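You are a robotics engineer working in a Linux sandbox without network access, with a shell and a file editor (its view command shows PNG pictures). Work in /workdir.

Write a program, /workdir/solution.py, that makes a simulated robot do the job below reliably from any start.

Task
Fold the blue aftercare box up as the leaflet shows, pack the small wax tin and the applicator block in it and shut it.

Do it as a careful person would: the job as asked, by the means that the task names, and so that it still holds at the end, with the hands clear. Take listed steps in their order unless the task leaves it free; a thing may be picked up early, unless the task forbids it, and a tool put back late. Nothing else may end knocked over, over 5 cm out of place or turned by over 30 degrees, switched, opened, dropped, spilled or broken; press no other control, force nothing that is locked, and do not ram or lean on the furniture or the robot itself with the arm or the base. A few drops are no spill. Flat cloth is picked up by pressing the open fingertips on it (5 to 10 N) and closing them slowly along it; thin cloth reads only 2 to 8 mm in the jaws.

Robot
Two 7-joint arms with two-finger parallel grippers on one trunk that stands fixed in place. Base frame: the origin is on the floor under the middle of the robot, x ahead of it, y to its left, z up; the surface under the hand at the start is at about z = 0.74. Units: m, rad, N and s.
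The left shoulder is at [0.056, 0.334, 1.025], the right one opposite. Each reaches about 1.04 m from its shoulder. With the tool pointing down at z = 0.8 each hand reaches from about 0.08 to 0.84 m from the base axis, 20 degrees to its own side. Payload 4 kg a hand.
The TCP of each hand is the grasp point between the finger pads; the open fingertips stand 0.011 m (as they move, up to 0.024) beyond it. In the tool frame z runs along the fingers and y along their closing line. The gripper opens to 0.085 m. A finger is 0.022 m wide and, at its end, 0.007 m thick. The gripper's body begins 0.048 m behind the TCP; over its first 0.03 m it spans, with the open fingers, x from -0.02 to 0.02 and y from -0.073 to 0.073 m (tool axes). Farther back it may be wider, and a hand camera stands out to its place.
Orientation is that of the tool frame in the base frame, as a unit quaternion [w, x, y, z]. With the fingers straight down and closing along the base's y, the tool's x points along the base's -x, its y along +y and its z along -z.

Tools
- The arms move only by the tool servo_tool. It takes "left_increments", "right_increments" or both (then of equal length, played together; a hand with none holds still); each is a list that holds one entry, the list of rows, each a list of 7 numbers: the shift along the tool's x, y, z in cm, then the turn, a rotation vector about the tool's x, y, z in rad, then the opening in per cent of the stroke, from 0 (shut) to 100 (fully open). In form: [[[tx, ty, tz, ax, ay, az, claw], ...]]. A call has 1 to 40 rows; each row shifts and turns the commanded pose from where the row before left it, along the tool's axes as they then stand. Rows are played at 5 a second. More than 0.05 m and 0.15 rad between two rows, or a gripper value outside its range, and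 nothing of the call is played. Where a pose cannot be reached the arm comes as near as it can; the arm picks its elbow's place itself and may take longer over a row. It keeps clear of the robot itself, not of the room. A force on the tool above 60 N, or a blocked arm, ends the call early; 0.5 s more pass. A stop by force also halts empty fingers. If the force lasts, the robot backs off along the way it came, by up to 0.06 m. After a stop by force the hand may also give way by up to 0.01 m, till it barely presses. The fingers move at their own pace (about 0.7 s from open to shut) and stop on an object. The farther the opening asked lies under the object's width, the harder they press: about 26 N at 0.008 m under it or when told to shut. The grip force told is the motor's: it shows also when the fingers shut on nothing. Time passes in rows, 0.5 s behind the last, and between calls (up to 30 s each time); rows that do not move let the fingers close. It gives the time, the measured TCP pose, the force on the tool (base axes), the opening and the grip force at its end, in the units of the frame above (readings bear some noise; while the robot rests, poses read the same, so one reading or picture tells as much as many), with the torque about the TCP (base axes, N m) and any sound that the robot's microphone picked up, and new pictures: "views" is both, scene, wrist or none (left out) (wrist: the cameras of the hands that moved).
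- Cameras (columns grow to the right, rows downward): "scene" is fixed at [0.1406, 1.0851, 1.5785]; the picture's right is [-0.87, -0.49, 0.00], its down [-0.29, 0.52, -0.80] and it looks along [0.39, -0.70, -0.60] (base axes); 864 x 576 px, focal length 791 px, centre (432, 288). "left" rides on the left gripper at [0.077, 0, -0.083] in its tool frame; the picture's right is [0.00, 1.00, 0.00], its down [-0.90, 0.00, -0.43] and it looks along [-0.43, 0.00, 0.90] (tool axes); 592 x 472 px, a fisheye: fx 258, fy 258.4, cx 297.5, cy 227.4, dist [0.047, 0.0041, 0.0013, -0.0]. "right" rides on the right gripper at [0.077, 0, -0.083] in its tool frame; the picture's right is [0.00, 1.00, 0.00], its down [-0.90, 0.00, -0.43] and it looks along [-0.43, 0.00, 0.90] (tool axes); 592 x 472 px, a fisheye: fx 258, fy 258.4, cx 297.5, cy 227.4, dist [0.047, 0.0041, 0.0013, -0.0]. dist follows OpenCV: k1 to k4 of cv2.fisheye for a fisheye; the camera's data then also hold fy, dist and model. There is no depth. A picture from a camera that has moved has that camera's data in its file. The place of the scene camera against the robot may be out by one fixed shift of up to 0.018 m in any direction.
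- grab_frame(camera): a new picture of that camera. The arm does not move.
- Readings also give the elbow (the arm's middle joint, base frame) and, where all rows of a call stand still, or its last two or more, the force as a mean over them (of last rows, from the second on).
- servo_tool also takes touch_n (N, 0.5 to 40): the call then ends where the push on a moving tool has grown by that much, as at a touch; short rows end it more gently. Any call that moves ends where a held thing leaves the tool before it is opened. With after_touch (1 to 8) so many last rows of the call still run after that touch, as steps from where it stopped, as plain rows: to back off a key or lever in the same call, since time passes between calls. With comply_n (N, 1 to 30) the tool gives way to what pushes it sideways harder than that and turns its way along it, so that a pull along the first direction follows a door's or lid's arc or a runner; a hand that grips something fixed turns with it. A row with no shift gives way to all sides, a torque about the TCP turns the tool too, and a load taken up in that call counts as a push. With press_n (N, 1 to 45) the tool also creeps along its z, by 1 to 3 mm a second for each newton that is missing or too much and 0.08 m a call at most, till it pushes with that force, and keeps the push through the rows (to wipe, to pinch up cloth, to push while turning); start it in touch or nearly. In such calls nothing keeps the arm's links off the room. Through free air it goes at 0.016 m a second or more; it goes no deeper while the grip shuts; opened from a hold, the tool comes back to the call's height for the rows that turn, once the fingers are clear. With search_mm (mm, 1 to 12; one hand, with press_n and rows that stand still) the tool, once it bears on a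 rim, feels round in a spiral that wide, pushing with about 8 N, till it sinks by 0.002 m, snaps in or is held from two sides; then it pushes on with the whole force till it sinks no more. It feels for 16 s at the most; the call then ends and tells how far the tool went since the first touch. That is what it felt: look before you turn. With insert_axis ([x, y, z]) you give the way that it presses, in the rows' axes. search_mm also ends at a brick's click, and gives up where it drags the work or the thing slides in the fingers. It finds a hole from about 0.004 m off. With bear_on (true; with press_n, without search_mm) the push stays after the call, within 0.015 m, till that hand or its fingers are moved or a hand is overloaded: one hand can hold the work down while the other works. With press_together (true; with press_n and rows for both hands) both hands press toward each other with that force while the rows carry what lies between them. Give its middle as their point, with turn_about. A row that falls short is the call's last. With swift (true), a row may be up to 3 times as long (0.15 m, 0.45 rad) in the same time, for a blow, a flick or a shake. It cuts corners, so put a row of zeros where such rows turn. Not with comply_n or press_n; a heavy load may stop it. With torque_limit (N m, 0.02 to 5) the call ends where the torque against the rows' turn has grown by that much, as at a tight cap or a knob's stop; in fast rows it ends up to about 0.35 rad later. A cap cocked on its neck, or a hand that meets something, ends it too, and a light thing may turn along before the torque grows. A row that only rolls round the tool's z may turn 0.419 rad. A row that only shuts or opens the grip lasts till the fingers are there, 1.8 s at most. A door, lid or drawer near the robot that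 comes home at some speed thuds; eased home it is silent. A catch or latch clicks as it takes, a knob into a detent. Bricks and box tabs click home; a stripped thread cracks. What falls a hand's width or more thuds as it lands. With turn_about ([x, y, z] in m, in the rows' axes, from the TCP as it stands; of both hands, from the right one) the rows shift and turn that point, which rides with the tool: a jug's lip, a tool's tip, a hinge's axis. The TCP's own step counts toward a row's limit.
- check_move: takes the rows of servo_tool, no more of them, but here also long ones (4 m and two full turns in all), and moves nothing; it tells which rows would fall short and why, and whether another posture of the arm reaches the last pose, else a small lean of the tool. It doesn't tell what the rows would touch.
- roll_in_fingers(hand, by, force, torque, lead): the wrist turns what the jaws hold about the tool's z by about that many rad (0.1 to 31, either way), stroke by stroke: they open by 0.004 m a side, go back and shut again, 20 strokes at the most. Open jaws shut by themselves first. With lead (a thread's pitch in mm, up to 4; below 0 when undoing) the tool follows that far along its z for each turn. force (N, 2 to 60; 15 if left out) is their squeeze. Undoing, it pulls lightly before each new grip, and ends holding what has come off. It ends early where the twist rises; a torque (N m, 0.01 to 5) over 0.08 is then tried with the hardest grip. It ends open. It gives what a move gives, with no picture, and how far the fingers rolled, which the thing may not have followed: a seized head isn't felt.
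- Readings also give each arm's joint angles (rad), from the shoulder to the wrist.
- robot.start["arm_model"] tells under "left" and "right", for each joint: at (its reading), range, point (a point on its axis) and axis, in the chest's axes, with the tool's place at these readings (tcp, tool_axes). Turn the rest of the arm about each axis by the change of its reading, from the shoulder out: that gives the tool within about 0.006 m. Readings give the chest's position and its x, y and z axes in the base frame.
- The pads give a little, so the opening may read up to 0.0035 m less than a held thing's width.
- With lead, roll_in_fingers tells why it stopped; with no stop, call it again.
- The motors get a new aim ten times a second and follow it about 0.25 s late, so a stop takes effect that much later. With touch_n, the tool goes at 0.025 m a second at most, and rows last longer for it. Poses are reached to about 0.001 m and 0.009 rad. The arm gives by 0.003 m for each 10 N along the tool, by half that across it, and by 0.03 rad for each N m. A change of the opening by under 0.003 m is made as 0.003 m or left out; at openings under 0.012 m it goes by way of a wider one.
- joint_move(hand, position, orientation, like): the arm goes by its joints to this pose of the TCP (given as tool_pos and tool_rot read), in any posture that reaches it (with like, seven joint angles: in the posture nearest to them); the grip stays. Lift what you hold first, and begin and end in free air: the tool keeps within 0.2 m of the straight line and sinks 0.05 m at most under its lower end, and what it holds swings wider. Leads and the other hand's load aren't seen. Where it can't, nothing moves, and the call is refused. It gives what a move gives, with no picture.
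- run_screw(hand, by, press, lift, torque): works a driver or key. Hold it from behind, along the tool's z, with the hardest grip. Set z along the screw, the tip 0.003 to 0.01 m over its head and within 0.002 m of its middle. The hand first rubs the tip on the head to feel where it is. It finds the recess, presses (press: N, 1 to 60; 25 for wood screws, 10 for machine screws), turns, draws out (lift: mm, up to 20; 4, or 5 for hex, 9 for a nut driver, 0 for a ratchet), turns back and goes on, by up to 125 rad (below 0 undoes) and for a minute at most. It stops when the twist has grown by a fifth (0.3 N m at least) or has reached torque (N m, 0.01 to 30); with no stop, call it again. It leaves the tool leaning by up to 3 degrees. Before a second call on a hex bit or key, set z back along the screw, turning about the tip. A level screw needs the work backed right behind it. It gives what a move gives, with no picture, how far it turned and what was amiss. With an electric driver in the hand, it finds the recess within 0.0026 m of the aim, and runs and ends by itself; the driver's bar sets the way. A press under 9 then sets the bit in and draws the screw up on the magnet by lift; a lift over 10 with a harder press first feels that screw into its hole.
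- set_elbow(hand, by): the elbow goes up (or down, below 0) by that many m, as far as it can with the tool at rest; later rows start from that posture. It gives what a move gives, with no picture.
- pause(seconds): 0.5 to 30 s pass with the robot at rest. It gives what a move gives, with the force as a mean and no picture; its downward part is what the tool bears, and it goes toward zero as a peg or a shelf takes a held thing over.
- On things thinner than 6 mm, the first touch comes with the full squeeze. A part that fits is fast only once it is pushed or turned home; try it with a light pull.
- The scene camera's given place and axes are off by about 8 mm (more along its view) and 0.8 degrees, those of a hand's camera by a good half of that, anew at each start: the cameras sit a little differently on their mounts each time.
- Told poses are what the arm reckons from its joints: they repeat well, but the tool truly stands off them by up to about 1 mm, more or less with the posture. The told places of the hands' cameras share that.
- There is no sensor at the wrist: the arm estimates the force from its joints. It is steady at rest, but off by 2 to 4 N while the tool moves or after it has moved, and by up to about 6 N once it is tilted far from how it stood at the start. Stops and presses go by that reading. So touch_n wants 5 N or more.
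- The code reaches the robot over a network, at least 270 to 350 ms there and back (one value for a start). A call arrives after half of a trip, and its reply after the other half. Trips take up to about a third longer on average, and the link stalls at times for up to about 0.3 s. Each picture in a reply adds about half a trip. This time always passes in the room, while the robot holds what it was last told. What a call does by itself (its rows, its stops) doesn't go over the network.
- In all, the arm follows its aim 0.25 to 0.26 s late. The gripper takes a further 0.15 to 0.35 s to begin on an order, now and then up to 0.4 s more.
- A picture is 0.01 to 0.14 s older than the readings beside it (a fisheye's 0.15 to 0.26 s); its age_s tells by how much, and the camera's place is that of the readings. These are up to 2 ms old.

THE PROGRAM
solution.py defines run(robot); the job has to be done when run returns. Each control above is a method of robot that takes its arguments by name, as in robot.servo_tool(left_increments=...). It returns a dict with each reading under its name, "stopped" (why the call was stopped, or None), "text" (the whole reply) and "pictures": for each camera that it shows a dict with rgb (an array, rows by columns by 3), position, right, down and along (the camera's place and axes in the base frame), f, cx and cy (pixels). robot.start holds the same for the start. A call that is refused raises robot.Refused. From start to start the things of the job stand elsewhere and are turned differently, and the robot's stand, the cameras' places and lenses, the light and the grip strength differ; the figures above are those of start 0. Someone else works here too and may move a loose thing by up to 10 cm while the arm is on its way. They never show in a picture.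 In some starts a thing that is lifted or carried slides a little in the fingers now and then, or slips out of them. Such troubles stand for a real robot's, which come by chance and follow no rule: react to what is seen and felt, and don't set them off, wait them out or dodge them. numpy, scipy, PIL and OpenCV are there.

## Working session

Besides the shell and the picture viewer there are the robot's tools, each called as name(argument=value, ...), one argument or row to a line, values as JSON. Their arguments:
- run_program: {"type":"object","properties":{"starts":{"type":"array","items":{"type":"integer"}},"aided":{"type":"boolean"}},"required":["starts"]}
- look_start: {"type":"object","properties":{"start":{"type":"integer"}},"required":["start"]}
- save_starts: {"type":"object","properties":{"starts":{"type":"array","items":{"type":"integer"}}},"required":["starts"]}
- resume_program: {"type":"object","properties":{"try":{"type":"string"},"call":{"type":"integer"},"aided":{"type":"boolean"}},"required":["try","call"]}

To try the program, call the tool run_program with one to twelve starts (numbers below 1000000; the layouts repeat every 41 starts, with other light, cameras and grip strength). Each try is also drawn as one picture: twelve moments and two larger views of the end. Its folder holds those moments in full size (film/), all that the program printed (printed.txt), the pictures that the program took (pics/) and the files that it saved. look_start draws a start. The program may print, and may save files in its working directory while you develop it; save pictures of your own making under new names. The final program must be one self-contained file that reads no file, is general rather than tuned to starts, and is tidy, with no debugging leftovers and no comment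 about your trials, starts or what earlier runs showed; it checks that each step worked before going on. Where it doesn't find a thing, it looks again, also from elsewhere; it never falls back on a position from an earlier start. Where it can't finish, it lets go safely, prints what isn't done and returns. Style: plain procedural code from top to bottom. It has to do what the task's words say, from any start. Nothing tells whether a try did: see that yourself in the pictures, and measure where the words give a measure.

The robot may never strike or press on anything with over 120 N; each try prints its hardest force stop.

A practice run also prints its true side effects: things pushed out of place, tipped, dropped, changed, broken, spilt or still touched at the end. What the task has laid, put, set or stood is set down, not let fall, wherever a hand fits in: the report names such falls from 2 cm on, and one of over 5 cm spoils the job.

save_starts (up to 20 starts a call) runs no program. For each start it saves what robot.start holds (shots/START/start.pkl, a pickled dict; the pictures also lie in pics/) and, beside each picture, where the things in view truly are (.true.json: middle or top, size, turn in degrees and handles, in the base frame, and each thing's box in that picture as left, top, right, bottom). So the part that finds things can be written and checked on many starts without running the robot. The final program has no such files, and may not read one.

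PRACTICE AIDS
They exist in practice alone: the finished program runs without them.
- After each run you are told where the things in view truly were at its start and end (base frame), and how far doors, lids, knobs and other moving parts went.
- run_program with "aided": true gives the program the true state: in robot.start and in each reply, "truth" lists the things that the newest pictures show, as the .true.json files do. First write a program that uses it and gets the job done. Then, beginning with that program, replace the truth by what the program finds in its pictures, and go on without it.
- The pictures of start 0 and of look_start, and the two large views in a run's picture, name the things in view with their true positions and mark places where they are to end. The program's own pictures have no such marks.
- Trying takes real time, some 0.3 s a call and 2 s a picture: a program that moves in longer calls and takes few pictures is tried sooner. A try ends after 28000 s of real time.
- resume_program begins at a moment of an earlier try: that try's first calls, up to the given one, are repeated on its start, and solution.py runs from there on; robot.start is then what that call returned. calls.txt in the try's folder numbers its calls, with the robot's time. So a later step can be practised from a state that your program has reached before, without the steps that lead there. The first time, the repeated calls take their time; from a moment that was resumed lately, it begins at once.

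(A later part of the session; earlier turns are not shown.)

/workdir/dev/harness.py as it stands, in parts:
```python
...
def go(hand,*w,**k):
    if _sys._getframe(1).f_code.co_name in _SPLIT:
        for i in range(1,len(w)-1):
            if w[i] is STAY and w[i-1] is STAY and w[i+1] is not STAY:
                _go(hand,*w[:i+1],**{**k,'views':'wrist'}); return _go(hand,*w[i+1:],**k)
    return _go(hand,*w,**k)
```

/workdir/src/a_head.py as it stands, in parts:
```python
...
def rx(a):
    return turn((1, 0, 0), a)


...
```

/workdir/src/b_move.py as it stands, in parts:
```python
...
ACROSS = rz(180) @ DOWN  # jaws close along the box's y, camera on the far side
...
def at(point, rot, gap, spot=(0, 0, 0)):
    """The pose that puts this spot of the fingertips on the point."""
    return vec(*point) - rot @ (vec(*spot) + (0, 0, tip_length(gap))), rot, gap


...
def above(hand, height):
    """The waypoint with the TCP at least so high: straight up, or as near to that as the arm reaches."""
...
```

```bash
cd /workdir && cat src/e_setout.py src/f_fold.py
```

```text
# ---------------------------------------------------------------- setting out

def surveys():
    """Pictures of the table from one pair of viewpoints after another."""
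    for left, right in (((470, 330), (500, -110)), ((430, 600), (460, 150)), ((470, 80), (450, -420))):
        paths = {hand: [above(hand, 280), base_pose(*place, 280, spin, 85), STAY]
                 for hand, place, spin in (('left', left, 90), ('right', right, -90))}
        yield views_of(play(paths, views='both'))


def nearest_hand(place):
    """The hand with the shorter way to a place; the other one makes room."""
    near, far = sorted(SHOULDER, key=lambda hand: np.linalg.norm(place[:2] - SHOULDER[hand][:2]))
    stand_aside(far)
    return near


def reaching(hand, place, height, short=0.0):
    """Shut fingers over a place, or short of it to see it; the farther off, the more they lean."""
    arm = place - SHOULDER[hand][:2]
    lean = np.clip((np.linalg.norm(arm) - 600) / 5.3, 25, 55)
    point = vec(*place, TABLE + height) - rz(heading(arm))[:, 0] * short * height * sin(lean - 15)
    return at(to_box(point), box.axes.T @ rz(heading(arm)) @ ry(-lean) @ ACROSS @ mirror(), 0, HEEL)


def around(place):
    return np.stack(np.meshgrid(*[np.arange(-170, 171)] * 2, indexing='ij'), -1) + place


def hover_over(name):
    """Go to a loose thing and see it from above; if it is gone, search the table for it."""
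    elsewhere = surveys()
    for _ in range(5):
        place = room.things[name]
        hand = nearest_hand(place)
        views = watch(hand, above(hand, 230), reaching(hand, place, 205, short=0.8))
        seen = find_thing(views, name, around(place))
        if seen and np.linalg.norm(seen[0] - place) < 50:
            return hand, *seen
        if not seen and not any(find_thing(views, name) for views in elsewhere):
            break
    raise Trouble(f'the {name} was not found')


def confirm(views, name):
    """See a thing once more, from close by, just before touching it."""
    place = room.things[name]
    seen = find_thing(views, name, around(place))
    if not seen or np.linalg.norm(seen[0] - place) > 25:
        raise Trouble(f'the {name} is no longer where it was')
    return seen


def card_points():
    """Points all over the edges of the box as it is folded now, in the base frame."""
    rots, shifts = panel_places(box.origin, box.axes, box.angle)
    return (np.einsum('nij,nj->ni', rots[EDGE_PANEL], EDGE_POINT) + shifts[EDGE_PANEL])[::3]


def free_spot(name, hand, reserved):
    """The nearest place, with a clear way to it, where the thing is out of the way and easy to take."""
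    start, radius = room.things[name], RADIUS[name]
    spots = MAP[::2, ::2][(room.inside > 55)[::2, ::2]]
    other = next(key for key in SIZE if key != name)
    card = cKDTree(card_points()[:, :2])

    def gaps(points):
        return np.array([card.query(points)[0], on_map(room.clear, points),
                         np.linalg.norm(points - room.things[other], axis=1) - RADIUS[other]]) - radius

    reach = np.linalg.norm(spots - SHOULDER[hand][:2], axis=1)
    margins = [650 - reach, reach - 380, on_map(room.clear, spots) - 125, *(gaps(spots) - 45),
               cKDTree(reserved).query(spots)[0] - radius - 30]
    for share in np.linspace(0.1, 0.9, 9):
        margins += [*3 * (gaps(start + (spots - start) * share) - np.minimum(gaps(start[None]) - 4, 10))]
    cost = np.linalg.norm(spots - start, axis=1) - 20 * np.minimum(margins, 0).sum(0)
    return spots[cost.argmin()]


def slide_thing(hand, name, reserved):
    """Slide a loose thing to a free spot with a fingertip on its top."""
    place = room.things[name]
    goal = free_spot(name, hand, reserved)
    place, _ = confirm(watch(hand, reaching(hand, place, 85, short=1.5)), name)
    go(hand, reaching(hand, place, 50), reaching(hand, place, 28))
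    if not go(hand, reaching(hand, place, 4), step=4, touch_n=5)['stopped']:
        raise Trouble(f'the {name} is no longer where it was')
    way = vec(*goal - place, 0) @ box.axes
    drag(hand, [(aimed(hand) + way * (1 + 15 / (1 + np.linalg.norm(way))), None, None)], 5)
    room.things[name] = goal


def slide_box(spot, yaw):
    """Slide and turn the blank with two open fingertips on a narrow panel, where it turns easily."""
    hand = nearest_hand(box.origin)
    rot, pivot = outward(hand) @ rz(180), vec(0, end_of(hand) * 100, 0)
    for attempt in range(5):
        views = watch(hand, above(hand, 200), at(0.3 * pivot + (0, 0, 200), rot, 82))
        inspect(views, cameras=(hand,))
        way = to_box((*spot, TABLE))
        swing = heading(rz(yaw)[:, 0] @ box.axes)
        if np.linalg.norm(way) < 10 + 4 * attempt and abs(swing) < 3 + attempt:
            return
        views += watch(hand, at(pivot + (0, 0, 70), rot, 82), at(pivot + (0, 0, 30), rot, 82))
        if not (fit(views, cameras=(hand,)) and fit(views[1:])):
            raise Trouble('the blank is no longer where it was')
        go(hand, at(pivot + (0, 0, -14), rot, 82), step=4, touch_n=6)
        way += rz(swing) @ pivot - pivot
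        way *= 1.05 + 6 / np.linalg.norm(way)  # the fingers bend and slip a little
        swing += np.clip(swing, -2, 2)
        count = int(max(np.linalg.norm(way) / 8, abs(swing) / 1.5)) + 2
        drag(hand, [(aimed(hand) + way * t, rz(swing * t) @ rot, 82) for t in np.linspace(0, 1, count)], 15)
        box.axes = box.axes @ rz(0.8 * swing)
        box.origin = vec(*measured(hand)[0][:2], TABLE) - box.axes @ pivot
    raise Trouble('the blank does not follow the fingers')


def find_all():
    """Find the blank, the tin and the block, and map the table round them."""
    global F, B
    views = [] if room.things else views_of(arms.robot.start)
    for more in surveys():
        views += more
        if find_blank(views) and all(find_thing(views, name) for name in SIZE):
            F, B = ('right', 'left') if np.linalg.det(box.axes) > 0 else ('left', 'right')
            return map_table(views)
    raise Trouble('the blank, the tin and the block were not all found')


def set_out():
    """Slide the blank to where both arms reach it, clearing its way first, and true the cameras on it."""
    for hand in SHOULDER:
        unwind(hand)
    for _ in range(4):
        find_all()
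        spot, yaw, way = choose_workplace()
        in_the_way = [name for name, place in room.things.items()
                      if np.linalg.norm(way - place, axis=1).min() < RADIUS[name] + 10]
        if not in_the_way:
            break
        name = max(in_the_way, key=lambda key: np.linalg.norm(room.things[key] - box.origin[:2]))
        slide_thing(hover_over(name)[0], name, way)
    else:
        raise Trouble('there is no room for the blank')
    slide_box(spot, yaw)

    views = []
    for front, back in (
            (at((0, -80, 170), outward(B), 85), at((0, 220, 170), outward(F), 85)),
            (at((-75, -55, 110), ACROSS, 85), at((-75, 175, 110), ACROSS, 85)),
            (at((0, -30, 90), outward(F, 20), 0), at((0, 130, 150), outward(B, 10), 0))):
        views += views_of(play({F: [above(F, 170), front, STAY, STAY], B: [above(B, 170), back, STAY, STAY]},
                               views='wrist'))
    if not find_blank(views):
        raise Trouble('the blank did not lie still')


# ---------------------------------------------------------------- folding the tray

WALLS = [('side', s) for s in SIDES]
WINGS = [('wing', s) for s in SIDES]


def overlook(hand):
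    return watch(hand, above(hand, 100), at((0, end_of(hand) * 90, 140), outward(hand, 8), 0))


def lift_edge(hand, rot, spot, edge, inward, length, angle, push=14):
    """Press a finger's pad against a cut edge that lies on the table and swing the panel up."""
    def pad(inset, height):
        return at((*(edge + inset * inward), height), rot, 40, spot)

    dig = (box.axes @ (*inward, 0))[0] * push / 8  # pushing away from the robot drives the tip down
    holding = aimed(arms.holder)
    go(hand, pad(-9, 65), pad(-9, 10), STAY, pad(-9, 3), pad(-9, -3), STAY, STAY, step=25)
    table = np.clip(yielded(hand)[2] - 3, -1, 2.5)
    for level in (table + 0.5, table - 0.7):
        play({hand: [pad(-9, level), pad(-4, level), pad(-2, level), pad(0.5, level), pad(push, level + dig), STAY],
              arms.holder: [STAY] * 7 + [(holding - (push - 8) * vec(*inward, 0), None, None)]}, step=3)
        give = min(-yielded(hand)[:2] @ inward + 1.5, push + 5)
        if give > 3.5:
            break
        play({hand: [pad(push, 9), pad(-9, 9), pad(-9, level - 1)], arms.holder: [(holding, None, None)]}, step=6)
    else:
        raise Trouble('the finger slid over the edge')
    arc = []
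    for a in (1, 2, 3, 4, *np.linspace(6, angle, 15)):
        radius = length - give * (1 - max(0, a - 30) / 80)
        arc.append(pad(push - give + length - radius * cos(a) + min(3, a / 10),
                       level + dig + min(a / 3, 4) - max(0, a - 20) / 10 + radius * sin(a)))
    play({hand: [*arc, STAY], arms.holder: [STAY] * 15 + [(holding, None, None)]}, step=12)


def lift_side(s):
    rot, spot = outward(B, 18, 6 * s), (11, 20 * s, 0)
    go(B, at((s * 135, 45, 90), rot, 40, spot))
    lift_edge(B, rot, spot, vec(s * 127.5, 15), vec(-s, 0), 51, 78)
    go(B, at((s * 137, 15, 52), rot, 40, spot), step=12)


def bend_side(s):
    """Card springs back by about half, so a crease that is to stand upright is bent nearly double."""
    rot, spot = outward(B, 20, 12 * s), (11, -7 * s, 0)

    def push(a):
        return at((s * (76.5 + 37 * cos(a) + 1.5 * sin(a)), 50, 1.5 + 37 * sin(a) - 1.5 * cos(a)), rot, 0, spot)

    go(B, at((s * 135, 50, 75), rot, 0, spot), STAY, at((s * 135, 50, 8), rot, 0, spot), step=25)
    go(B, *map(push, np.linspace(15, 163 + 3 * s, 17)), *dwell(11), *map(push, range(150, 64, -12)), step=12)


def fold_sides():
    hold_floor(F, -5, 35, 28)
    for _ in range(8):
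        inspect(overlook(B), *WALLS)
        low = [s for s in SIDES if box.angle['side', s] < 80]
        if not low:
            return let_go(F, 40)
        (lift_side if box.angle['side', low[0]] < 20 else bend_side)(low[0])
    raise Trouble('a side does not stand')


def fold_ear(hand, s):
    e, side = end_of(hand), box.angle['side', s]

    def push(a, height=14):
        normal = vec(s * cos(a), e * sin(a))
        point = vec(s * (76.5 + 13 * cos(side)), e * 78.2) + 45 * vec(-s * sin(a), e * cos(a))
        point += normal * (1.5 + abs(normal) @ (8, 11))
        return at((*point, height), outward(hand, 14, -s * np.clip((a - 95) / 3, 0, 20)), 0)

    first = box.angle['ear', s, e] - 25 - 0.8 * max(0, 85 - side)
    go(hand, above(hand, 100), push(first, 75), push(first), step=25)
    go(hand, *map(push, np.linspace(first, 163, 18)), *dwell(7), *map(push, np.linspace(150, 62, 8)),
       push(62, 75), step=14)
    box.angle['ear', s, e] = 88


def fold_ears(hand):
    holder = F if hand == B else B
    ears = [('ear', s, end_of(hand)) for s in SIDES]
    go(hand, above(hand, 100), at((0, end_of(hand) * 90, 140), outward(hand, 8), 0))
    hold_floor(holder, end_of(holder) * 38, 30, 22)
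    for _ in range(3):
        inspect(overlook(hand), *WALLS, *ears)
        loose = [ear for ear in ears if box.angle[ear] < 78]
        if not loose:
            return
        for ear in loose:
            fold_ear(hand, ear[1])
    raise Trouble('an ear does not stay folded in')


def fold_back_ears():
    fold_ears(B)
    let_go(F, 90)


def fold_front_ears():
    fold_ears(F)


def raise_front():
    """Stand the end panel up, take it, and swing the front wall up with it."""
    if arms.holder != B:
        overlook(F)
        hold_floor(B, 38, 30, 22)
        inspect(overlook(F), 'front', 'inner')
    if box.angle.get('front', 0) > 25:
        return
    rot, spot = rx(8) @ ACROSS, (0, 20, 0)

    def carry(a, gap=0):
        return at((0, -81.5 - 54.4 * cos(a), 29 + 53 * sin(a)), rot, gap)

    go(F, at((0, -196, 110), outward(F, 8), 40), at((0, -196, 80), rot, 40, spot))
    lift_edge(F, rot, spot, vec(0, -188), vec(0, 1), 51, 84)
    go(F, at((0, -139, 29), rot, 40, spot), at((0, -139, 29), rot, 20, (0, 10, 0)), carry(0), *jaws(0), step=8)
    if opening(F) < 1.5:
        raise Trouble('the end panel did not come up')
    go(F, *map(carry, range(5, 91, 5)), *dwell(4))
    if opening(F) < 1.5:
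        raise Trouble('the end panel slipped out of the fingers')
    go(F, *map(carry, (80, 70, 60)), *jaws(30), at((0, -109, 115), rot, 30), step=15)
    box.angle.update(front=50, inner=40)


def lock_front():
    """Roll the end panel over the ears and press its tabs into the floor."""
    if arms.holder != B:
        overlook(F)
        hold_floor(B, 38, 30, 22)
        inspect(overlook(F), 'front', 'top', 'inner')
    x, rot, spot = 25, rx(12) @ ACROSS, (0, -25.5, 0)
    roll = [at((x, -81.5 + 31 * sin(a) - 5 * cos(a), 54 + 36 * cos(a)), rot, 45, spot) for a in range(0, 91, 10)]
    pinch = [at((x, y, z), rx(12 * gap / 45) @ ACROSS, gap, (0, -gap / 2, 0))
             for y, z, gap in ((-53, 44, 42), (-55, 34, 33), (-60, 25, 26), (-65, 16, 20), (-71, 11, 14))
             for _ in range(3)]
    go(F, above(F, 130), at((x, -172, 120), rot, 45, spot), at((x, -172, 52), rot, 45, spot),
       at((x, -145, 55), rot, 45, spot), step=20)
    go(F, at((x, -125, 66), rot, 45, spot), *roll, *pinch, step=7)
    if opening(F) > 18:
        raise Trouble('the end panel did not roll over')
    let_go(B, 90)
    press = ry(-35) @ DOWN
    go(B, at((-60, 170, 150), outward(B), 0), at((-150, 110, 160), DOWN, 0), at((-130, -77, 120), press, 0),
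       at((-52, -77, 62), press, 0, TOE))
    arms.clicks = 0
    for push in (42, 48, 54):
        go(F, at((x, -78.4, 11), ACROSS, 9), *jaws(0), STAY, step=3)
        bear(B, push)
        for gap in (14, 0, 14):
            if arms.clicks < 2:
                go(F, *jaws(gap))
        let_go(B, 0)
        if arms.clicks >= 2:
            break
        go(B, at((-52, -77, 62), press, 0, TOE))
    go(F, *jaws(30), above(F, 110), step=15)
    go(B, at((-130, -77, 120), press, 0), at((-150, 110, 160), DOWN, 0), at((-70, 150, 150), ACROSS, 40))
    if arms.clicks < 2:
        raise Trouble('the tabs did not click home')
    box.angle.update({'front': 90, 'top': 92, 'inner': 88, **dict.fromkeys(WALLS, 90),
                      ('ear', -1, -1): 90, ('ear', 1, -1): 90})


# ---------------------------------------------------------------- folding the lid

RESTING = (33, 17)  # about where the back wall and the lid stay by themselves once raised


def lid_grip(back, lid, gap=0, along=138):
    """B on the middle of the lid's end, its fingers along the lid."""
    return at(on_lid(back, lid, 0, along, 0), rx(back + lid - 90) @ ACROSS, gap)


def swing_lid(start, end):
    return [lid_grip(*angles) for angles in np.linspace(start, end, 12)]


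def hold_tray(*creases):
    """F holds the tray down and B looks at the lid."""
    if arms.holder != F:
        go(B, above(B, 250), at((-70, 190, 230), ACROSS, 85))
        hold_floor(F, -35, 25, 15)
    inspect(watch(B, above(B, 250), at((-70, 190, 230), ACROSS, 85)), *creases)


def raise_back():
    hold_tray('back', 'lid')
    if box.angle['back'] + box.angle['lid'] < 6:
        rot, spot = rx(-8) @ ACROSS, (0, -20, 0)
        lift_edge(B, rot, spot, vec(0, 327.5), vec(0, -1), 195, 45, push=9)
        go(B, *[at(on_lid(0, a, 0, along, 0), rot, 40, spot) for a, along in ((35, 194), (28, 220))], step=12)
    rot = rx(-45) @ ACROSS

    def under(lid, along, gap):
        return at(on_lid(0, lid, 0, along, -2), rot, gap, (0, -gap / 2, 0))

    go(B, under(25, 235, 85), under(3.5, 215, 85), under(3.5, 183, 85), under(15, 182, 85), under(25, 175, 60),
       under(35, 160, 40), under(45, 138, 30), under(45, 138, 15), lid_grip(0, 45), *jaws(0), step=15)
    if opening(B) < 1.5:
        raise Trouble('the lid did not come into the fingers')
    go(B, *swing_lid((0, 45), (88, 2)), *dwell(1), *swing_lid((88, 2), RESTING))
    if opening(B) < 1.5:
        raise Trouble('the lid slipped out of the fingers')
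    go(B, *jaws(60), lid_grip(*RESTING, 60, 230))
    box.angle['back'], box.angle['lid'] = RESTING


def break_wing(s):
    """B takes a wing from its end and rolls it about its crease."""
    def roll(a, gap=0, along=108):
        point = on_lid(*RESTING, s * (72 + 26 * cos(a)), along, 26 * sin(a))
        return at(point, rx(sum(RESTING) - 90) @ rz(-s * a) @ ACROSS, gap)

    go(B, roll(0, 70, 235), roll(0, 70), *jaws(0), STAY)
    if opening(B) < 1.5:
        raise Trouble('a wing did not come into the fingers')
    go(B, *map(roll, range(7, 113, 7)), STAY, *map(roll, range(104, 55, -8)), *jaws(20), roll(56, 20, 235))
    box.angle['wing', s] = 56


def bend_wing(s, back, lid):
    """F presses a wing over against the lid that B holds."""
    def touch(x, off, tilt=8):
        return at(on_lid(back, lid, s * x, 112, off), rx(back + lid) @ ry(s * tilt) @ outward(F, -12), 0,
                  (-11, 7 * s, 0))

    def push(a):
        radius = 28 + max(0, a - 130) / 8
        return touch(72 + radius * cos(a) + 1.5 * sin(a), radius * sin(a) - 1.5 * cos(a))

    go(F, touch(110, 65, 4), touch(110, 18))
    go(F, *map(push, np.linspace(40, 174, 18)), *dwell(8), *map(push, range(160, 69, -15)), touch(92, 70, 0),
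       step=12)
    box.angle['wing', s] = 90


def fold_wings():
    hold_tray('back', 'lid', *WINGS)
    for s in SIDES:
        if box.angle['wing', s] < 40:
            break_wing(s)
    upright = (73, 17)
    go(B, lid_grip(*RESTING, 70, 235), lid_grip(*RESTING, 70), *jaws(0), STAY)
    if opening(B) < 1.5:
        raise Trouble('the lid did not come into the fingers')
    go(B, *swing_lid(RESTING, upright), STAY)
    let_go(F, 95)
    go(F, at((0, -60, 130), outward(F, 40), 0), at((0, -10, 160), outward(F, 78), 0))
    for s in SIDES:
        if box.angle['wing', s] < 85:
            bend_wing(s, *upright)
    go(F, at((0, -40, 140), outward(F, 60), 0))
    go(B, *swing_lid(upright, RESTING), *jaws(50), lid_grip(*RESTING, 50, 235))
    box.angle['back'], box.angle['lid'] = RESTING
    hold_tray('back', 'lid', *WINGS)
    if min(box.angle[wing] for wing in WINGS) < 85:
        raise Trouble('a wing does not stay folded')


def fold_flap():
    """Fold the flap only a little past square: its spring is what will keep the lid shut."""
    if arms.holder != F:
        hold_tray('back', 'lid', 'flap')

    def grip(back, lid, flap, gap=0, out=13):
        point = on_lid(back, lid, 0, 153, 0) + rx(back + lid + flap) @ (0, out, 0)
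        return at(point, rx(back + lid + flap - 90) @ ACROSS, gap)

    start, folded, raised, rest = (*RESTING, box.angle.get('flap', 0)), (12, 18, 100), (55, 18, 58), (*RESTING, 58)
    go(B, grip(*start, 70, 80), grip(*start, 70), *jaws(0), STAY)
    if opening(B) < 1.5:
        raise Trouble('the flap did not come into the fingers')
    go(B, *[grip(*a) for a in np.linspace(start, folded, 15)], STAY, STAY,
       *[grip(*a) for a in np.linspace(folded, raised, 8)], *[grip(*a) for a in np.linspace(raised, rest, 5)],
       *jaws(30), grip(*rest, 30, 70))
    box.angle['flap'] = 55
    hold_tray('back', 'lid', 'flap')
    let_go(F, 100)
    if box.angle['flap'] < 35:
        raise Trouble('the flap does not stay folded')
```

```bash
cd /workdir && cat src/g_pack.py && cat dev/build.py && cat dev/ed.py && cat dev/l
```

```text
# ---------------------------------------------------------------- packing

PACKED_AT = {'tin': vec(0, -33), 'block': vec(0, 40)}


def is_packed(name):
    x, y = abs(to_box((*room.things[name], TABLE))[:2] - PACKED_AT[name])
    return x < 40 and y < 13


def grip_rotation(name, hand, place, yaw):
    """The upright grip across the thing that leaves most room for the fingers and the camera."""
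    other = next(key for key in SIZE if key != name)
    card = cKDTree(card_points()[:, :2])
    middle = 150 if hand == 'left' else -150
    choices = []
    for spin in np.arange(0, 360, 15 if name == 'tin' else 180) + yaw:
        rot = rz(spin) @ DOWN
        fingers = place + np.outer((-60, -40, 40, 60), rot[:2, 1])
        body = place + vec((100, 0), (-65, 0), (0, 75), (0, -75)) @ rot[:2, :2].T
        gaps = (card.query(fingers)[0].min(), on_map(room.clear, body).min() + 15,
                np.linalg.norm(fingers[1:3] - room.things[other], axis=1).min() - RADIUS[other], 35)
        twist = abs(wrap(spin - middle))
        choices.append((min(gaps) - 0.02 * twist - 5 * max(0, twist - 135), spin))
    return base_pose(*place, 0, max(choices)[1], 0)[1]


def carry_path(hand, goal, rot):
    """A way that keeps the load low over the table and rises only over the card."""
    card = to_box(card_points())
    swing = (lean_and_spin(hand, box.axes @ rot @ mirror())[1] - lean_and_spin(hand, arms.aim[hand][1])[1])
    path = []
    for t in np.linspace(0, 1, 22):
        point = aimed(hand)[:2] * (1 - t) + goal * t
        apart = np.maximum(np.linalg.norm(card[:, :2] - point, axis=1) - 70, 0)
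        path.append((vec(*point, max(42, (card[:, 2] + 42 - 1.5 * apart).max()) + 10),
                     rz(mirror()[1, 1] * swing * (t - 1)) @ rot, None))
    return path


def pack(name):
    hand, place, yaw = hover_over(name)
    if is_packed(name):
        return
    for _ in range(3):
        if np.linalg.norm(place - SHOULDER[hand][:2]) < 685 and on_map(room.clear, place) > 95:
            break
        slide_thing(hand, name, card_points()[:, :2])
        hand, place, yaw = hover_over(name)
    width = SIZE[name][1]
    rot = grip_rotation(name, hand, place, yaw)
    seen = confirm(watch(hand, at(to_box((*place, TABLE + 115)), rot, 85)), name)
    rot = grip_rotation(name, hand, *seen) if name == 'block' else rot
    x, y, _ = to_box((*seen[0], TABLE))
    in_tray = max(abs(x), abs(y)) < 80
    gap = width + (10 if in_tray else 22)
    seen = confirm(watch(hand, at((x, y, 75), rot, gap), at((x, y, 50), rot, gap), at((x, y, 36), rot, gap)), name)
    x, y, _ = to_box((*seen[0], TABLE))
    if go(hand, at((x, y, 28), rot, gap), (at((x, y, 5 + 3 * in_tray), rot, width)[0], rot, gap),
          step=5, touch_n=10)['stopped']:
        raise Trouble(f'the fingers did not get down round the {name}')
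    go(hand, *jaws(width - 12))
    if not holds(hand) or opening(hand) > width + 5:
        go(hand, *jaws(gap))
        raise Trouble(f'the {name} did not come into the fingers')

    rot = ACROSS if name == 'block' else outward(hand) @ rz(180)
    go(hand, *carry_path(hand, PACKED_AT[name], rot), STAY, step=25, carrying=True)
    room.things[name] = to_base((*PACKED_AT[name], 0))[:2]
    go(hand, (at((*PACKED_AT[name], 5), rot, width)[0], None, None), step=5, touch_n=8, carrying=True)
    if aimed(hand)[2] > 45:
        go(hand, *carry_path(hand, vec(x, y), rot), step=25, carrying=True)
        room.things[name] = seen[0]
        raise Trouble(f'the {name} did not go down into the box')
    go(hand, *jaws(width + 8), above(hand, 100), step=12)
    confirm(watch(hand, above(hand, 130), (None, None, 85)), name)
    if not is_packed(name):
        raise Trouble(f'the {name} does not lie in the box')


def pack_tin():
    pack('tin')


def pack_block():
    pack('block')


# ---------------------------------------------------------------- shutting

def straddle(lid):
    """B's rear finger stays behind the back wall while its front finger pushes the lid to this angle."""
    rear = vec(0, 84.5, 40)
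    front = min((on_lid(90, lid, 0, along, -1.5) for along in np.arange(60, 100, 0.25)),
                key=lambda point: abs(np.linalg.norm(point - rear) - 86))
    return at(rear, rx(-heading((rear[1] - front[1], front[2] - rear[2]))) @ ACROSS, 85, (0, -42.5, 0))


def look_at_box(*creases):
    paths = {F: [above(F, 200), at((0, -110, 150), outward(F, 10), 70), STAY, STAY],
             B: [above(B, 250), at((-70, 150, 230), ACROSS, 85), STAY, STAY]}
    inspect(views_of(play(paths, views='wrist')), *creases)


def shut():
    look_at_box('back', 'lid')
    rot = outward(F, 42)
    stop = at((0, -86, 45), rot, 70, HEEL)
    go(F, at((0, -105, 80), rot, 70, HEEL), at((0, -95, 45), rot, 70, HEEL), stop, step=20)

    def behind(y, z, lean):
        return at((0, y, z), rx(-lean) @ ACROSS, 85, (0, -42.5, 0))

    go(B, behind(365, 200, 40), behind(365, 15, 50), STAY)
    go(B, behind(230, 15, 55), behind(150, 30, 55), behind(110, 40, 55), straddle(60), STAY, step=12)

    def tuck(lid, flap):
        crease = on_lid(90, lid, 0, 153, 0)
        return at(crease + rx(90 + lid + flap) @ (0, min(28, crease[2] - 69), -1.5), rot, 0, HEEL)

    go(F, at((0, -125, 55), rot, 70, HEEL), at((0, -125, 110), rot, 0, HEEL), STAY, STAY)
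    go(F, *[tuck(60, flap) for flap in np.linspace(40, 106, 7)], STAY, step=6)
    angles = np.linspace(60, 79, 12)
    play({B: [straddle(a) for a in angles], F: [tuck(a, 106 - 2 * max(0, a - 74)) for a in angles]})
    go(F, at((0, -100, 72), rot, 0, HEEL), at((0, -110, 110), outward(F, 25), 0))
    go(B, *map(straddle, range(80, 92)), STAY)
    go(F, *[at((0, -55, z), outward(F, 20), 0, TOE) for z in (75, 60, 56, 53, 52)], *dwell(10), step=12)
    go(B, (aimed(B) + (0, 12, 10), None, None), (aimed(B) + (0, 20, 50), None, None), step=6)
    let_go(F, 110)
    box.angle.update(back=89, lid=92, flap=88)
    look_at_box('lid')
    if box.angle['lid'] < 86:
        raise Trouble('the lid does not stay down')


STEPS = (('set the blank out', set_out), ('fold up the sides', fold_sides),
         ('fold in the back ears', fold_back_ears), ('fold in the front ears', fold_front_ears),
         ('raise the front wall', raise_front), ('roll the front wall over and lock it', lock_front),
         ('raise the back wall', raise_back), ('fold the wings', fold_wings), ('fold the flap', fold_flap),
         ('pack the tin', pack_tin), ('pack the block', pack_block), ('shut the lid', shut))


def run(robot):
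    arms.robot, arms.reading = robot, robot.start
    arms.aim = {hand: (*measured(hand), min(85, opening(hand))) for hand in SHOULDER}
    for number, (task, step) in enumerate(STEPS):
        for _ in range(TRIES):
            try:
                step()
                break
            except Trouble as trouble:
                print(f'Trying to {task}: {trouble}')
                clear_hands()
        else:
            print('Not done:', '; '.join(name for name, _ in STEPS[number:]))
            return
    print('The box is folded, packed and shut.')
import sys,glob,base64,zlib
# build.py [final] | key=value: last=N tries=N pics=a,b state=RUN:CALL
src=''.join(open(f).read() for f in sorted(glob.glob('/workdir/src/[a-y]_*.py')))
if sys.argv[1:]!=['final']:
    o=dict(a.split('=') for a in sys.argv[1:]); st=''
    if 'state' in o:
        r,c=o['state'].split(':'); r,_,sn=r.partition('.'); f=sorted(glob.glob(f"/workdir/runs/{int(r):03d}_start{sn or '*'}/state_*{c}*.pkl"))[0]; print(f); st=base64.b64encode(zlib.compress(open(f,'rb').read())).decode()
    src+=f"\n_LAST={o.get('last',99)}; _TRIES={o.get('tries',1)}; _PICS={o.get('pics','').split(',')}; _SPLIT={o.get('split','').split(',')}; _STATE={st!r}\n"+open('/workdir/dev/harness.py').read()
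    if 'exp' in o: src+=open(f"/workdir/dev/{o['exp']}.py").read()
open('/workdir/solution.py','w').write(src); compile(src,'s','exec')
def edit(p,*pairs):
    p='/workdir/src/'+p if '/' not in p else p
    s=open(p).read()
    for a,b in pairs:
        if isinstance(a,tuple):
            assert s.count(a[0])==1,(p,a,s.count(a[0]))
            i=s.index(a[0]); j=s.index(a[1],i) if a[1] else len(s); s=s[:i]+b+s[j:]
        else:
            assert s.count(a)==1,(p,a,s.count(a)); s=s.replace(a,b)
    open(p,'w').write(s)
#!/bin/bash
# l run[:start] [from-regex] [nlines] [width]
r=${1%%.*}; s=""; [[ $1 == *.* ]] && s="start${1##*.}"
d=$(ls -d /workdir/runs/$(printf %03d $r)_${s:-*} | tail -1); echo $d
sed -n "/${2:-.}/,\$p" $d/dev.log | head -${3:-400} | sed -E 's/stopped in row ([0-9]+) \([a-z]+ hand\): the force on the tool changed.*/TOUCH \1/; s/stopped in row ([0-9]+) \([a-z]+ hand\): the held thing left.*/LEFT \1/; s/\[ +/[/g; s/ +/ /g; s/-0([] ])/0\1/g; s/ \]/]/g' | cut -c1-${4:-170}
```

```bash
cd /workdir && cat dev/harness.py && ls runs | tail -12 && dev/l 73.13 lock_front 60 200
```

```text
# ======== dev harness (not part of the final program)
import pickle as _pk, base64 as _b64, sys as _sys, json as _json
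np.set_printoptions(precision=1,suppress=True,linewidth=200)
_D=SimpleNamespace(calls=0,T={},log=open('dev.log','w'),t=0,insp=[])
_N={'front wall':'front','wall top':'top','inner wall':'inner','back wall':'back','lid':'lid','lid flap':'flap'}
for _s,_w in((-1,'left'),(1,'right')):
    _N[_w+' side']=('side',_s); _N[_w+' lid wing']=('wing',_s); _N[_w+' front ear']=('ear',_s,-1); _N[_w+' back ear']=('ear',_s,1)
def _p(*a): print(*a,file=_D.log,flush=True)
def _nm(k): return k if isinstance(k,str) else k[0][0]+''.join('-+'[x>0] for x in k[1:])
def _ang():
    m=int(mirror()[1,1]); return {(k if isinstance(k,str) else (k[0],k[1]*m,*k[2:])):_D.T[n]['now'] for n,k in _N.items() if n in _D.T}
def _tb():
    b=_D.T.get('blue aftercare box')
    return '' if not b else f"box{to_box(np.array(b['centre'])*1000)} {wrap(b['yaw']+90-heading(box.axes[:,1])):.1f}d t{b['tilt']}"
class _Rob:
    def __init__(s,r): s.r=r; s.start=r.start; s.Refused=r.Refused; s.old={}
    def __getattr__(s,n):
        def f(**k):
            fr=_sys._getframe(1); names=[]
            while fr and fr.f_code.co_name not in('run','g'):
                if fr.f_code.co_name not in('play','go','watch','look','<listcomp>'): names.append(f'{fr.f_code.co_name}')
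                fr=fr.f_back
            if n=='servo_tool' and 'views' not in k and set(names[:1])&set(_PICS): k['views']='wrist'
            r=getattr(s.r,n)(**k); _D.calls+=1
            new={t['name'].replace('blue aftercare box ',''):t for t in r.get('truth') or []}
            if r['pictures']: _D.T={**{n:t for n,t in _D.T.items() if 'now' not in t},**new}
            o=f"{_D.calls} {r.get('time_s',0):.0f}s {'<'.join(names[:2])}"
            if n=='servo_tool':
                arms.reading=r
                for h in(F,B):
                    if h+'_increments' in k and h!=arms.holder: o+=f" {'F' if h==F else 'B'}{to_box(measured(h)[0])} e{yielded(h)} f{force(h).round()} o{opening(h):.1f}/{r[h+'_finger_force']:.0f}"
                if arms.holder: o+=f" hold{to_box(measured(arms.holder)[0])[:2]}{force(arms.holder).round()}"
                o+=' '+(r['stopped'] or '')[:90]+' '.join(l[:170] for l in r['text'].split('\n') if not l.startswith(('time_s','left_','right_','chest','left joints','right joints','stopped in','stops so')))
            _p(o.replace('. ',' ').replace('.]',']').replace('  ',' '))
            if new and r['pictures']:
                a=_ang(); _p('     T',' '.join(f'{_nm(k)}={v:.1f}' for k,v in a.items() if abs(v-s.old.get(k,0))>0.45),_tb()); s.old.update(a)
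            return r
        return f
_inspect=inspect
def inspect(views,*cr,**kw):
    _D.insp.append(dict(call=_D.calls,views=[(v.name,v.data) for v in views],box=_pk.dumps(box),mount=dict(mount),cr=cr,T=dict(_D.T),ang=_ang())); _pk.dump(_D.insp[-1],open(f'insp_{_D.calls:03d}.pkl','wb'))
    try: _inspect(views,*cr,**kw)
    finally: a=_ang(); _p('   SEE',_tb(),' '.join(f'{_nm(k)} {box.angle.get(k,0):.0f}/{a.get(k,-99):.0f}' for k in cr))
_find=find_thing
def find_thing(views,name,*a):
    r=_find(views,name,*a); t=_D.T.get({'tin':'small wax tin','block':'applicator block'}[name])
    _p('   SEE',name,r and r[0],r and t and (r[0]-np.array(t['centre'][:2])*1000,round(wrap(r[1]-t['yaw'],180)),t['centre'][2],t['tilt'])); return r
def _wrap(i,f):
    def g():
        _pk.dump((box,mount,room,arms.aim,arms.holder,F,B,_D.calls,i),open(f'state_{_D.calls:03d}_{f.__name__}.pkl','wb'))
        _p(f'== {f.__name__} at call {_D.calls}',box.origin[:2],f'{heading(box.axes[:,0]):.1f}',*([mount['left'],mount['right']] if i==1 else []))
        try: f()
        except Trouble as e: _p('== TROUBLE',e); raise
    return g
_run=run
def run(robot):
    global STEPS,F,B,TRIES
    first=0; TRIES=_TRIES
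    steps=[(n,_wrap(i,f)) for i,(n,f) in enumerate(STEPS)]
    if _STATE:
        import zlib
        b,m,r,aim,holder,F,B,_D.calls,first=_pk.loads(zlib.decompress(_b64.b64decode(_STATE)))
        vars(box).update(vars(b)); mount.update(m); vars(room).update(vars(r))
        def restore(): arms.aim=aim; arms.holder=holder
        STEPS=[('restore',restore)]+([('experiment',experiment)] if 'experiment' in globals() else steps[first:_LAST])
    else: STEPS=steps[:_LAST]
    _run(_Rob(robot))

def peek(*c): look(*(c or (B,)))
def mark(name='mark',i=0): _pk.dump((box,mount,room,arms.aim,arms.holder,F,B,_D.calls,i),open(f'state_{_D.calls:03d}_{name}.pkl','wb'))

_go=go
def go(hand,*w,**k):
    if _sys._getframe(1).f_code.co_name in _SPLIT:
        for i in range(1,len(w)-1):
            if w[i] is STAY and w[i-1] is STAY and w[i+1] is not STAY:
                _go(hand,*w[:i+1],**{**k,'views':'wrist'}); return _go(hand,*w[i+1:],**k)
    return _go(hand,*w,**k)
070_start5
071_start0
071_start13
071_start27
072_start13
072_start17
072_start27
072_start5
073_start13
073_start17
073_start27
073_start5
/workdir/runs/073_start13
== lock_front at call 124 [493.7 58.9] -3.5
125 459s lock_front F[25.3 -173.3 68.2] e[0.3 0.7 -0.8] f[1 1 0] o44.8/0 hold[0.1 39][-1 1 34] 
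126 468s lock_front F[26.5 -73.2 46.4] e[1.5 6.3 12.7] f[-4 3 21] o18.7/21 hold[0.1 39][0 1 33] 
== TROUBLE the end panel did not roll over
127 470s clear_hands F[26.4 -74.7 40.6] e[1.4 4.8 6.9] f[0 2 3] o41.2/1 hold[0.1 39][-1 1 33] 
128 472s let_go<clear_hands F[26.5 -73.1 50.7] e[0.1 1.6 0.1] f[0 2 1] o41.6/1 hold[0.1 39][-1 1 33] 
129 473s clear_hands F[26.4 -78 110.6] e[-0.1 0.6 0.1] f[-1 1 -1] o41.2/0 hold[0.1 39][-1 1 33] 
130 475s clear_hands F[26 -78.4 259.4] e[-0.5 0.2 -0.6] f[2 3 1] o41.2/0 hold[0.1 39][-1 1 33] 
131 476s let_go<clear_hands B[-0.1 38.4 39.1] e[-0.2 -0.6 0.3] f[0 0 1] o0.0/22 
132 478s clear_hands B[-0.1 60.7 94.8] e[-0.1 -0.7 0.4] f[0 -1 1] o0.0/22 
133 480s clear_hands B[0 60.6 260.8] e[0 -0.8 0.8] f[-1 0 1] o0.0/22 
== lock_front at call 133 [493.7 58.9] -3.5
134 484s overlook<lock_front F[0.7 -93 162.8] e[0.7 0.3 -1] f[1 2 0] o0.0/16 
 T front=51.1 top=21.6 inner=68.5 s-=87.3 e--=88.3 s+=87.3 e+-=88.3 box[0.2 2.1 1.] -0.5d t0
135 488s hold_floor<lock_front B[0.3 35.9 34.4] e[0.3 -0.9 1] f[0 0 1] o0.0/22 
136 490s bear<hold_floor B[-1 35 28.9] e[3.1 -3.7 13.3] f[0 -2 22] o0.0/18 
137 491s bear<hold_floor B[-1.1 35 28.8] e[4.3 -3 18.5] f[-1 0 31] o0.0/18 
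138 493s overlook<lock_front F[-0.6 -93.2 163.4] e[-0.6 0.2 -0.4] f[0 2 0] o0.0/17 hold[-1.1 35][-1 0 31] 
 T box[0.2 2.1 1.] -0.5d t0
 SEE box[0.2 2.1 1.] -0.5d t0 front 50/51 top 0/22 inner 40/68
== TROUBLE the box does not look as it should
139 502s let_go<clear_hands F[-0.8 -93.2 173.2] e[-0.2 0 -0.2] f[2 1 0] o0.0/17 hold[-1 35][-1 0 31] 
140 503s clear_hands F[-1 -101.7 232.7] e[-0.4 -0.1 -0.1] f[1 1 -1] o0.0/16 hold[-1 35][-1 0 31] 
141 504s clear_hands F[-1.5 -101.1 260.6] e[-0.9 0.6 0.6] f[0 0 1] o0.0/17 hold[-1 35][-1 0 31] 
142 506s let_go<clear_hands B[-1.3 33.9 39.7] e[-0.3 -1.1 0.9] f[-1 -1 1] o0.0/23 
143 508s clear_hands B[-0.9 56.6 96] e[0.1 -0.9 1.6] f[0 -1 1] o0.0/22 
144 510s clear_hands B[-1.7 57 261.1] e[-0.8 -0.5 1.1] f[-1 -1 2] o0.0/23 
```

```bash
cd /workdir && dev/l 73.17 lock_front 50 220; dev/l 73.5 . 70 200
```

```text
/workdir/runs/073_start17
== lock_front at call 80 [474.4 203.8] -3.7
81 338s lock_front F[25.1 -173.8 68.3] e[0.1 0.3 -0.7] f[-1 0 -1] o44.9/0 hold[0.2 38.2][2 1 27] 
82 346s lock_front F[25.8 -76.5 45.4] e[0.8 3 11.7] f[0 -2 2] o34.8/8 hold[0.7 37.8][3 2 1] LEFT 34
83 348s lock_front F[26.4 -77.6 41.8] e[1.4 1.9 8.1] f[-6 3 17] o35.2/8 hold[0.8 38.1][3 -1 28] 
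== TROUBLE the end panel did not roll over
84 352s clear_hands F[26.4 -77.5 43.5] e[1.4 2 9.8] f[1 0 4] o63.2/1 hold[0.8 38.1][3 0 28] 
85 353s let_go<clear_hands F[27.3 -78.2 54.4] e[0.9 -0.7 0.9] f[-1 -3 0] o62.1/0 hold[0.8 38.1][3 -1 28] 
86 355s clear_hands F[26.8 -81.9 113.4] e[0.4 -0.4 0] f[-1 -1 -2] o67.7/0 hold[0.8 38.1][2 0 28] 
87 357s clear_hands F[26.8 -82.2 260.7] e[0.4 -0.7 0.7] f[-1 0 -4] o58.0/0 hold[0.8 38.1][3 -1 28] 
88 358s let_go<clear_hands B[-0.5 39.2 36.9] e[-1.2 1.2 -1.8] f[2 0 -3] o0.0/25 
89 360s clear_hands B[1.2 61.6 93.4] e[0.5 1 -0.9] f[2 1 -3] o0.0/25 
90 362s clear_hands B[0 61.3 259.7] e[-0.8 0.7 -0.3] f[1 1 -3] o0.0/25 
== lock_front at call 90 [474.4 203.8] -3.7
91 367s overlook<lock_front F[0.6 -94 163.7] e[0.6 -0.7 -0.1] f[1 -2 0] o0.0/25 
 T front=51.2 top=1.3 inner=59.8 s+=84.1 e+-=90.4 s-=84.1 e--=90.4 box[-0.2 2.9 2.] -0.3d t0
92 370s hold_floor<lock_front B[-0.4 36.9 32.1] e[-0.4 0.2 -1.3] f[1 -1 -2] o0.0/25 
93 372s bear<hold_floor B[-0.7 37.3 28.8] e[3 -4.7 18.6] f[0 1 25] o0.0/21 
94 373s bear<hold_floor B[-0.8 37.4 28.8] e[4.2 -6.6 21.4] f[1 0 26] o0.0/21 
95 375s overlook<lock_front F[-0.3 -93.6 164.5] e[-0.3 -0.3 0.7] f[1 -1 -2] o0.0/25 hold[-0.8 37.4][1 0 26] 
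 T box[-0.2 2.9 1.] -0.3d t0
 SEE box[1. 0.4 1.] -0.3d t0 front 51/51 top 12/1 inner 51/60
96 383s lock_front F[25.1 -174 69.4] e[0.1 0.1 0.4] f[-1 -2 -2] o44.4/0 hold[0.5 34.9][1 0 26] 
97 391s lock_front F[24.8 -74.9 41.4] e[-0.2 4.6 7.7] f[0 0 1] o21.3/3 hold[0.3 35.2][1 1 1] LEFT 36
98 394s lock_front F[26 -76.3 37.2] e[1 3.2 3.5] f[-2 3 7] o17.2/11 hold[0.8 34.7][0 1 26] 
99 396s let_go<lock_front B[1.6 34.6 89.8] e[0.8 -0.2 -0.2] f[0 0 -2] o0.0/25 
100 406s lock_front B[-147.4 47.7 168.7] e[0.5 0 -0.5] f[1 0 -2] o0.0/25 
101 407s lock_front B[-145 -24.8 150.3] e[-88.3 52.2 62.3] f[0 1 -2] o0.0/25 right hand out of reach, approached as far as the arm can: row 3 (row 3: the arm would meet the other arm; short by 0.021 m and 0.07 rad)
== TROUBLE right hand out of reach, approached as far as the arm can: row 3 (row 3: the arm would meet the other arm; short by 0.021 m and 0.07 rad)
102 408s let_go<clear_hands F[26.4 -79.1 42.9] e[0.8 0.2 -0.5] f[0 -1 -2] o15.6/3 
103 410s clear_hands F[26.3 -83.1 103] e[0.7 0.2 -0.3] f[1 1 -2] o15.6/4 
104 412s clear_hands F[26 -83.2 259.8] e[0.4 0.1 -0.2] f[-1 -1 -3] o15.6/4 
105 414s let_go<clear_hands B[-145 -25.7 161.6] e[-0.3 -0.8 0.9] f[0 -1 -2] o0.0/25 
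106 416s clear_hands B[-171.3 -25.3 215.6] e[-1.2 -0.2 0.6] f[0 -1 -2] o0.0/24 
107 417s clear_hands B[-171.4 -24.5 261] e[-1.3 0.6 1] f[-1 -1 -2] o0.0/25 
/workdir/runs/073_start5
== set_out at call 0 [0. 0.] 0.0
1 5s unwind<set_out
2 9s unwind<set_out
3 12s surveys<find_all F[499.3 -109.5 291.6] e[-0.7 0.5 0.6] f[0 1 2] o85.2/0 B[469.7 330.2 290.8] e[-0.3 0.2 -0.2] f[-1 0 0] o85.2/0 
 T box[638. 133. 1.] 24.0d t0
 SEE tin [590. -124.] (array([0., -1.]), 73, 0.749, 0)
 SEE block [746. -128.] (array([-2., 0.]), 0, 0.749, 0)
4 19s stand_aside<nearest_hand F[-510.2 -414.9 276.9] e[1 0.1 -0.2] f[1 -1 1] o60.5/0 
5 21s slide_box<set_out B[-0.3 30.2 210.2] e[-0.3 0.2 -1.7] f[-1 2 0] o82.4/0 
 T box[1.7 0.6 1.] 0.8d t0
 SEE box[1.7 -1.6 1.] 0.5d t0 
6 24s slide_box<set_out B[-0.1 100.9 41.6] e[-0.1 0.9 -0.3] f[-1 0 0] o82.4/0 
 T box[1.7 -1.6 1.] 0.5d t0
7 28s slide_box<set_out B[-0.6 100.5 14.7] e[-0.6 0.5 16.8] f[-2 0 2] o82.4/0 TOUCH 9
8 34s drag<slide_box B[-54.8 117.6 12.1] e[7.6 -3 -2.6] f[6 -1 14] o86.1/9 
9 35s drag<slide_box B[-55.6 117.1 25.8] e[6.8 -3.5 -63.9] f[-1 0 0] o81.3/0 LEFT 3
10 37s drag<slide_box B[-61.8 120.7 89.6] e[0.6 0.2 -0.1] f[0 0 0] o81.3/0 
11 39s slide_box<set_out B[-0.1 30 211.9] e[-0.1 0 0] f[-1 1 0] o81.3/0 
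 T box[38.1 -6. 2.] 10.0d t0
 SEE box[0.3 -0.7 2.] -0.0d t0 
12 42s slide_box<set_out B[0 100.4 41.6] e[0 0.4 -0.3] f[-1 0 0] o81.3/0 
 T box[0.3 -0.7 2.] -0.0d t0
13 45s slide_box<set_out B[0.4 101.1 15] e[0.4 1.1 17.1] f[-1 0 2] o81.6/0 TOUCH 9
14 50s drag<slide_box B[-8.9 111.1 12.6] e[6.3 -2.8 -2.4] f[5 0 14] o85.5/8 
15 51s drag<slide_box B[-10.6 110.4 26.4] e[4.5 -3.4 -63.6] f[-1 0 0] o81.3/0 LEFT 3
16 53s drag<slide_box B[-15 113.9 90.6] e[0.1 0 0.6] f[-2 0 -1] o81.3/0 
17 56s slide_box<set_out B[-0.1 30.7 211] e[-0.1 0.7 -0.9] f[-2 -1 1] o81.3/0 
 T box[25.1 -6.7 2.] 9.9d t0
 SEE box[0.4 -0.6 2.] -0.3d t0 
18 59s slide_box<set_out B[-0.3 99.8 41.6] e[-0.3 -0.2 -0.3] f[-2 1 -1] o81.3/0 
 T box[0.4 -0.6 2.] -0.3d t0
19 62s slide_box<set_out B[-0.9 100.8 15] e[-0.9 0.8 17.1] f[-1 1 0] o81.6/1 TOUCH 9
20 66s drag<slide_box B[-0.3 108.6 12.9] e[4.1 -4.2 -2.1] f[1 -5 13] o84.8/7 
21 67s drag<slide_box B[-0.8 109.6 28.6] e[3.6 -3.2 -61.4] f[-2 0 -1] o81.3/0 LEFT 3
22 69s drag<slide_box B[-3.6 112.8 90.5] e[0.8 0 0.5] f[0 0 0] o81.3/0 
23 72s slide_box<set_out B[0 29.9 211.3] e[0 -0.1 -0.6] f[-2 0 -1] o81.3/0 
 T box[20.3 -7.3 2.] 9.3d t0
 SEE box[0.5 -0.9 2.] 0.2d t0 
24 75s slide_box<set_out B[-0.4 99.6 41.9] e[-0.4 -0.4 0] f[-1 0 0] o81.3/0 
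 T box[0.5 -0.9 2.] 0.2d t0
25 78s slide_box<set_out B[0.3 100.5 15.1] e[0.3 0.5 17.2] f[-1 0 2] o81.6/1 TOUCH 10
26 82s drag<slide_box B[-0.5 105.7 12.6] e[4.4 -3 -2.5] f[1 -4 14] o85.5/7 
27 83s drag<slide_box B[-1.2 106.2 24.8] e[3.7 -2.5 -65.3] f[0 0 -1] o82.0/0 LEFT 3
28 85s drag<slide_box B[-4.8 108.5 90] e[0.2 -0.3 -0.1] f[0 -1 -1] o82.0/0 
29 88s slide_box<set_out B[0.4 29.8 211.4] e[0.4 -0.2 -0.5] f[0 0 -1] o82.0/0 
 T box[21.2 -5.8 2.] 9.5d t0
 SEE box[0.3 -1.1 2.] 0.3d t0 
30 91s slide_box<set_out B[-0.7 100.2 41.9] e[-0.7 0.2 0] f[-1 1 0] o82.0/0 
 T box[0.3 -1.1 2.] 0.3d t0
31 94s slide_box<set_out B[-0.3 100.4 14.9] e[-0.3 0.4 17] f[-1 0 0] o82.0/1 TOUCH 10
32 98s drag<slide_box B[-0.6 104.8 12.7] e[3.5 -3.8 -2.2] f[2 -4 15] o85.5/7 
33 99s drag<slide_box B[-1.6 105.2 31.8] e[2.6 -3.4 -58.1] f[0 0 -1] o82.0/0 LEFT 3
34 101s drag<slide_box B[-3.7 108.9 90] e[0.5 0.3 0.1] f[0 0 -2] o82.0/0 
== TROUBLE the blank does not follow the fingers
35 102s let_go<clear_hands B[-1 100 99.8] e[-1 0 -0.2] f[-1 -1 0] o82.0/0 
36 104s clear_hands B[-0.6 99.7 160] e[-0.6 -0.5 0] f[-1 0 -1] o82.0/0 
37 106s clear_hands B[-1 99 260.4] e[-1 -1.2 0.4] f[-1 -1 0] o82.0/0 
38 108s let_go<clear_hands F[-210.1 -575.2 286.9] e[0 -0.2 0] f[0 -1 1] o60.5/0 
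39 109s clear_hands F[-210.3 -575.2 346.8] e[-0.2 -0.2 -0.1] f[1 0 2] o60.5/0 
40 110s clear_hands F[-210.3 -575.2 346.4] e[-0.2 -0.2 -0.5] f[1 -1 2] o60.5/0 
== set_out at call 40 [538.5 125.5] 0.2
41 112s unwind<set_out
42 115s unwind<set_out
43 118s surveys<find_all F[-39.6 -234.8 291.2] e[-0.1 0.5 0.2] f[1 0 2] o85.2/0 B[-67.4 204.6 291.9] e[0.3 -0.2 0.9] f[-1 0 0] o84.8/0 
 T box[20.4 -7.6 2.] 9.8d t0
 SEE tin [594. -120.] (array([4., 3.]), 28, 0.749, 0)
 SEE block [750. -124.] (array([2., 4.]), 0, 0.749, 0)
44 125s stand_aside<nearest_hand F[-322.4 -523.4 278.4] e[0.7 0.7 1.3] f[1 0 0] o60.5/0 
45 127s slide_box<set_out B[0.5 30 211.3] e[0.5 0 -0.6] f[0 0 0] o82.0/0 
 T box[-2.5 -1.3 2.] 0.4d t0
```

```bash
cd /workdir && cat > dev/x40.py <<'E'
def experiment():
    x, rot, spot = 25, rx(12) @ ACROSS, (0, -29.5, 0)
    P=lambda y,z: at((x,y,z),rot,45,spot)
    go(F, above(F, 130), P(-168,120), P(-168,52), P(-141,55), step=20, views='wrist')
    go(F, P(-121,62), P(-90,66), step=7, views='wrist')
    for y,z in ((-80,66),(-74,66),(-68,66),(-62,65),(-55,62),(-47,55)):
        go(F, P(y,z), step=4, views='wrist')
    for y, z, gap in ((-53, 44, 42), (-55, 34, 33), (-60, 25, 26), (-65, 16, 20), (-71, 11, 14)):
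        go(F, at((x, y, z), rx(12 * gap / 45) @ ACROSS, gap, (0, -gap / 2, 0)), step=7, views='wrist')
E
python3 dev/build.py state=73.17:080_lock_front exp=x40
```

```text
/workdir/runs/073_start17/state_080_lock_front.pkl
```

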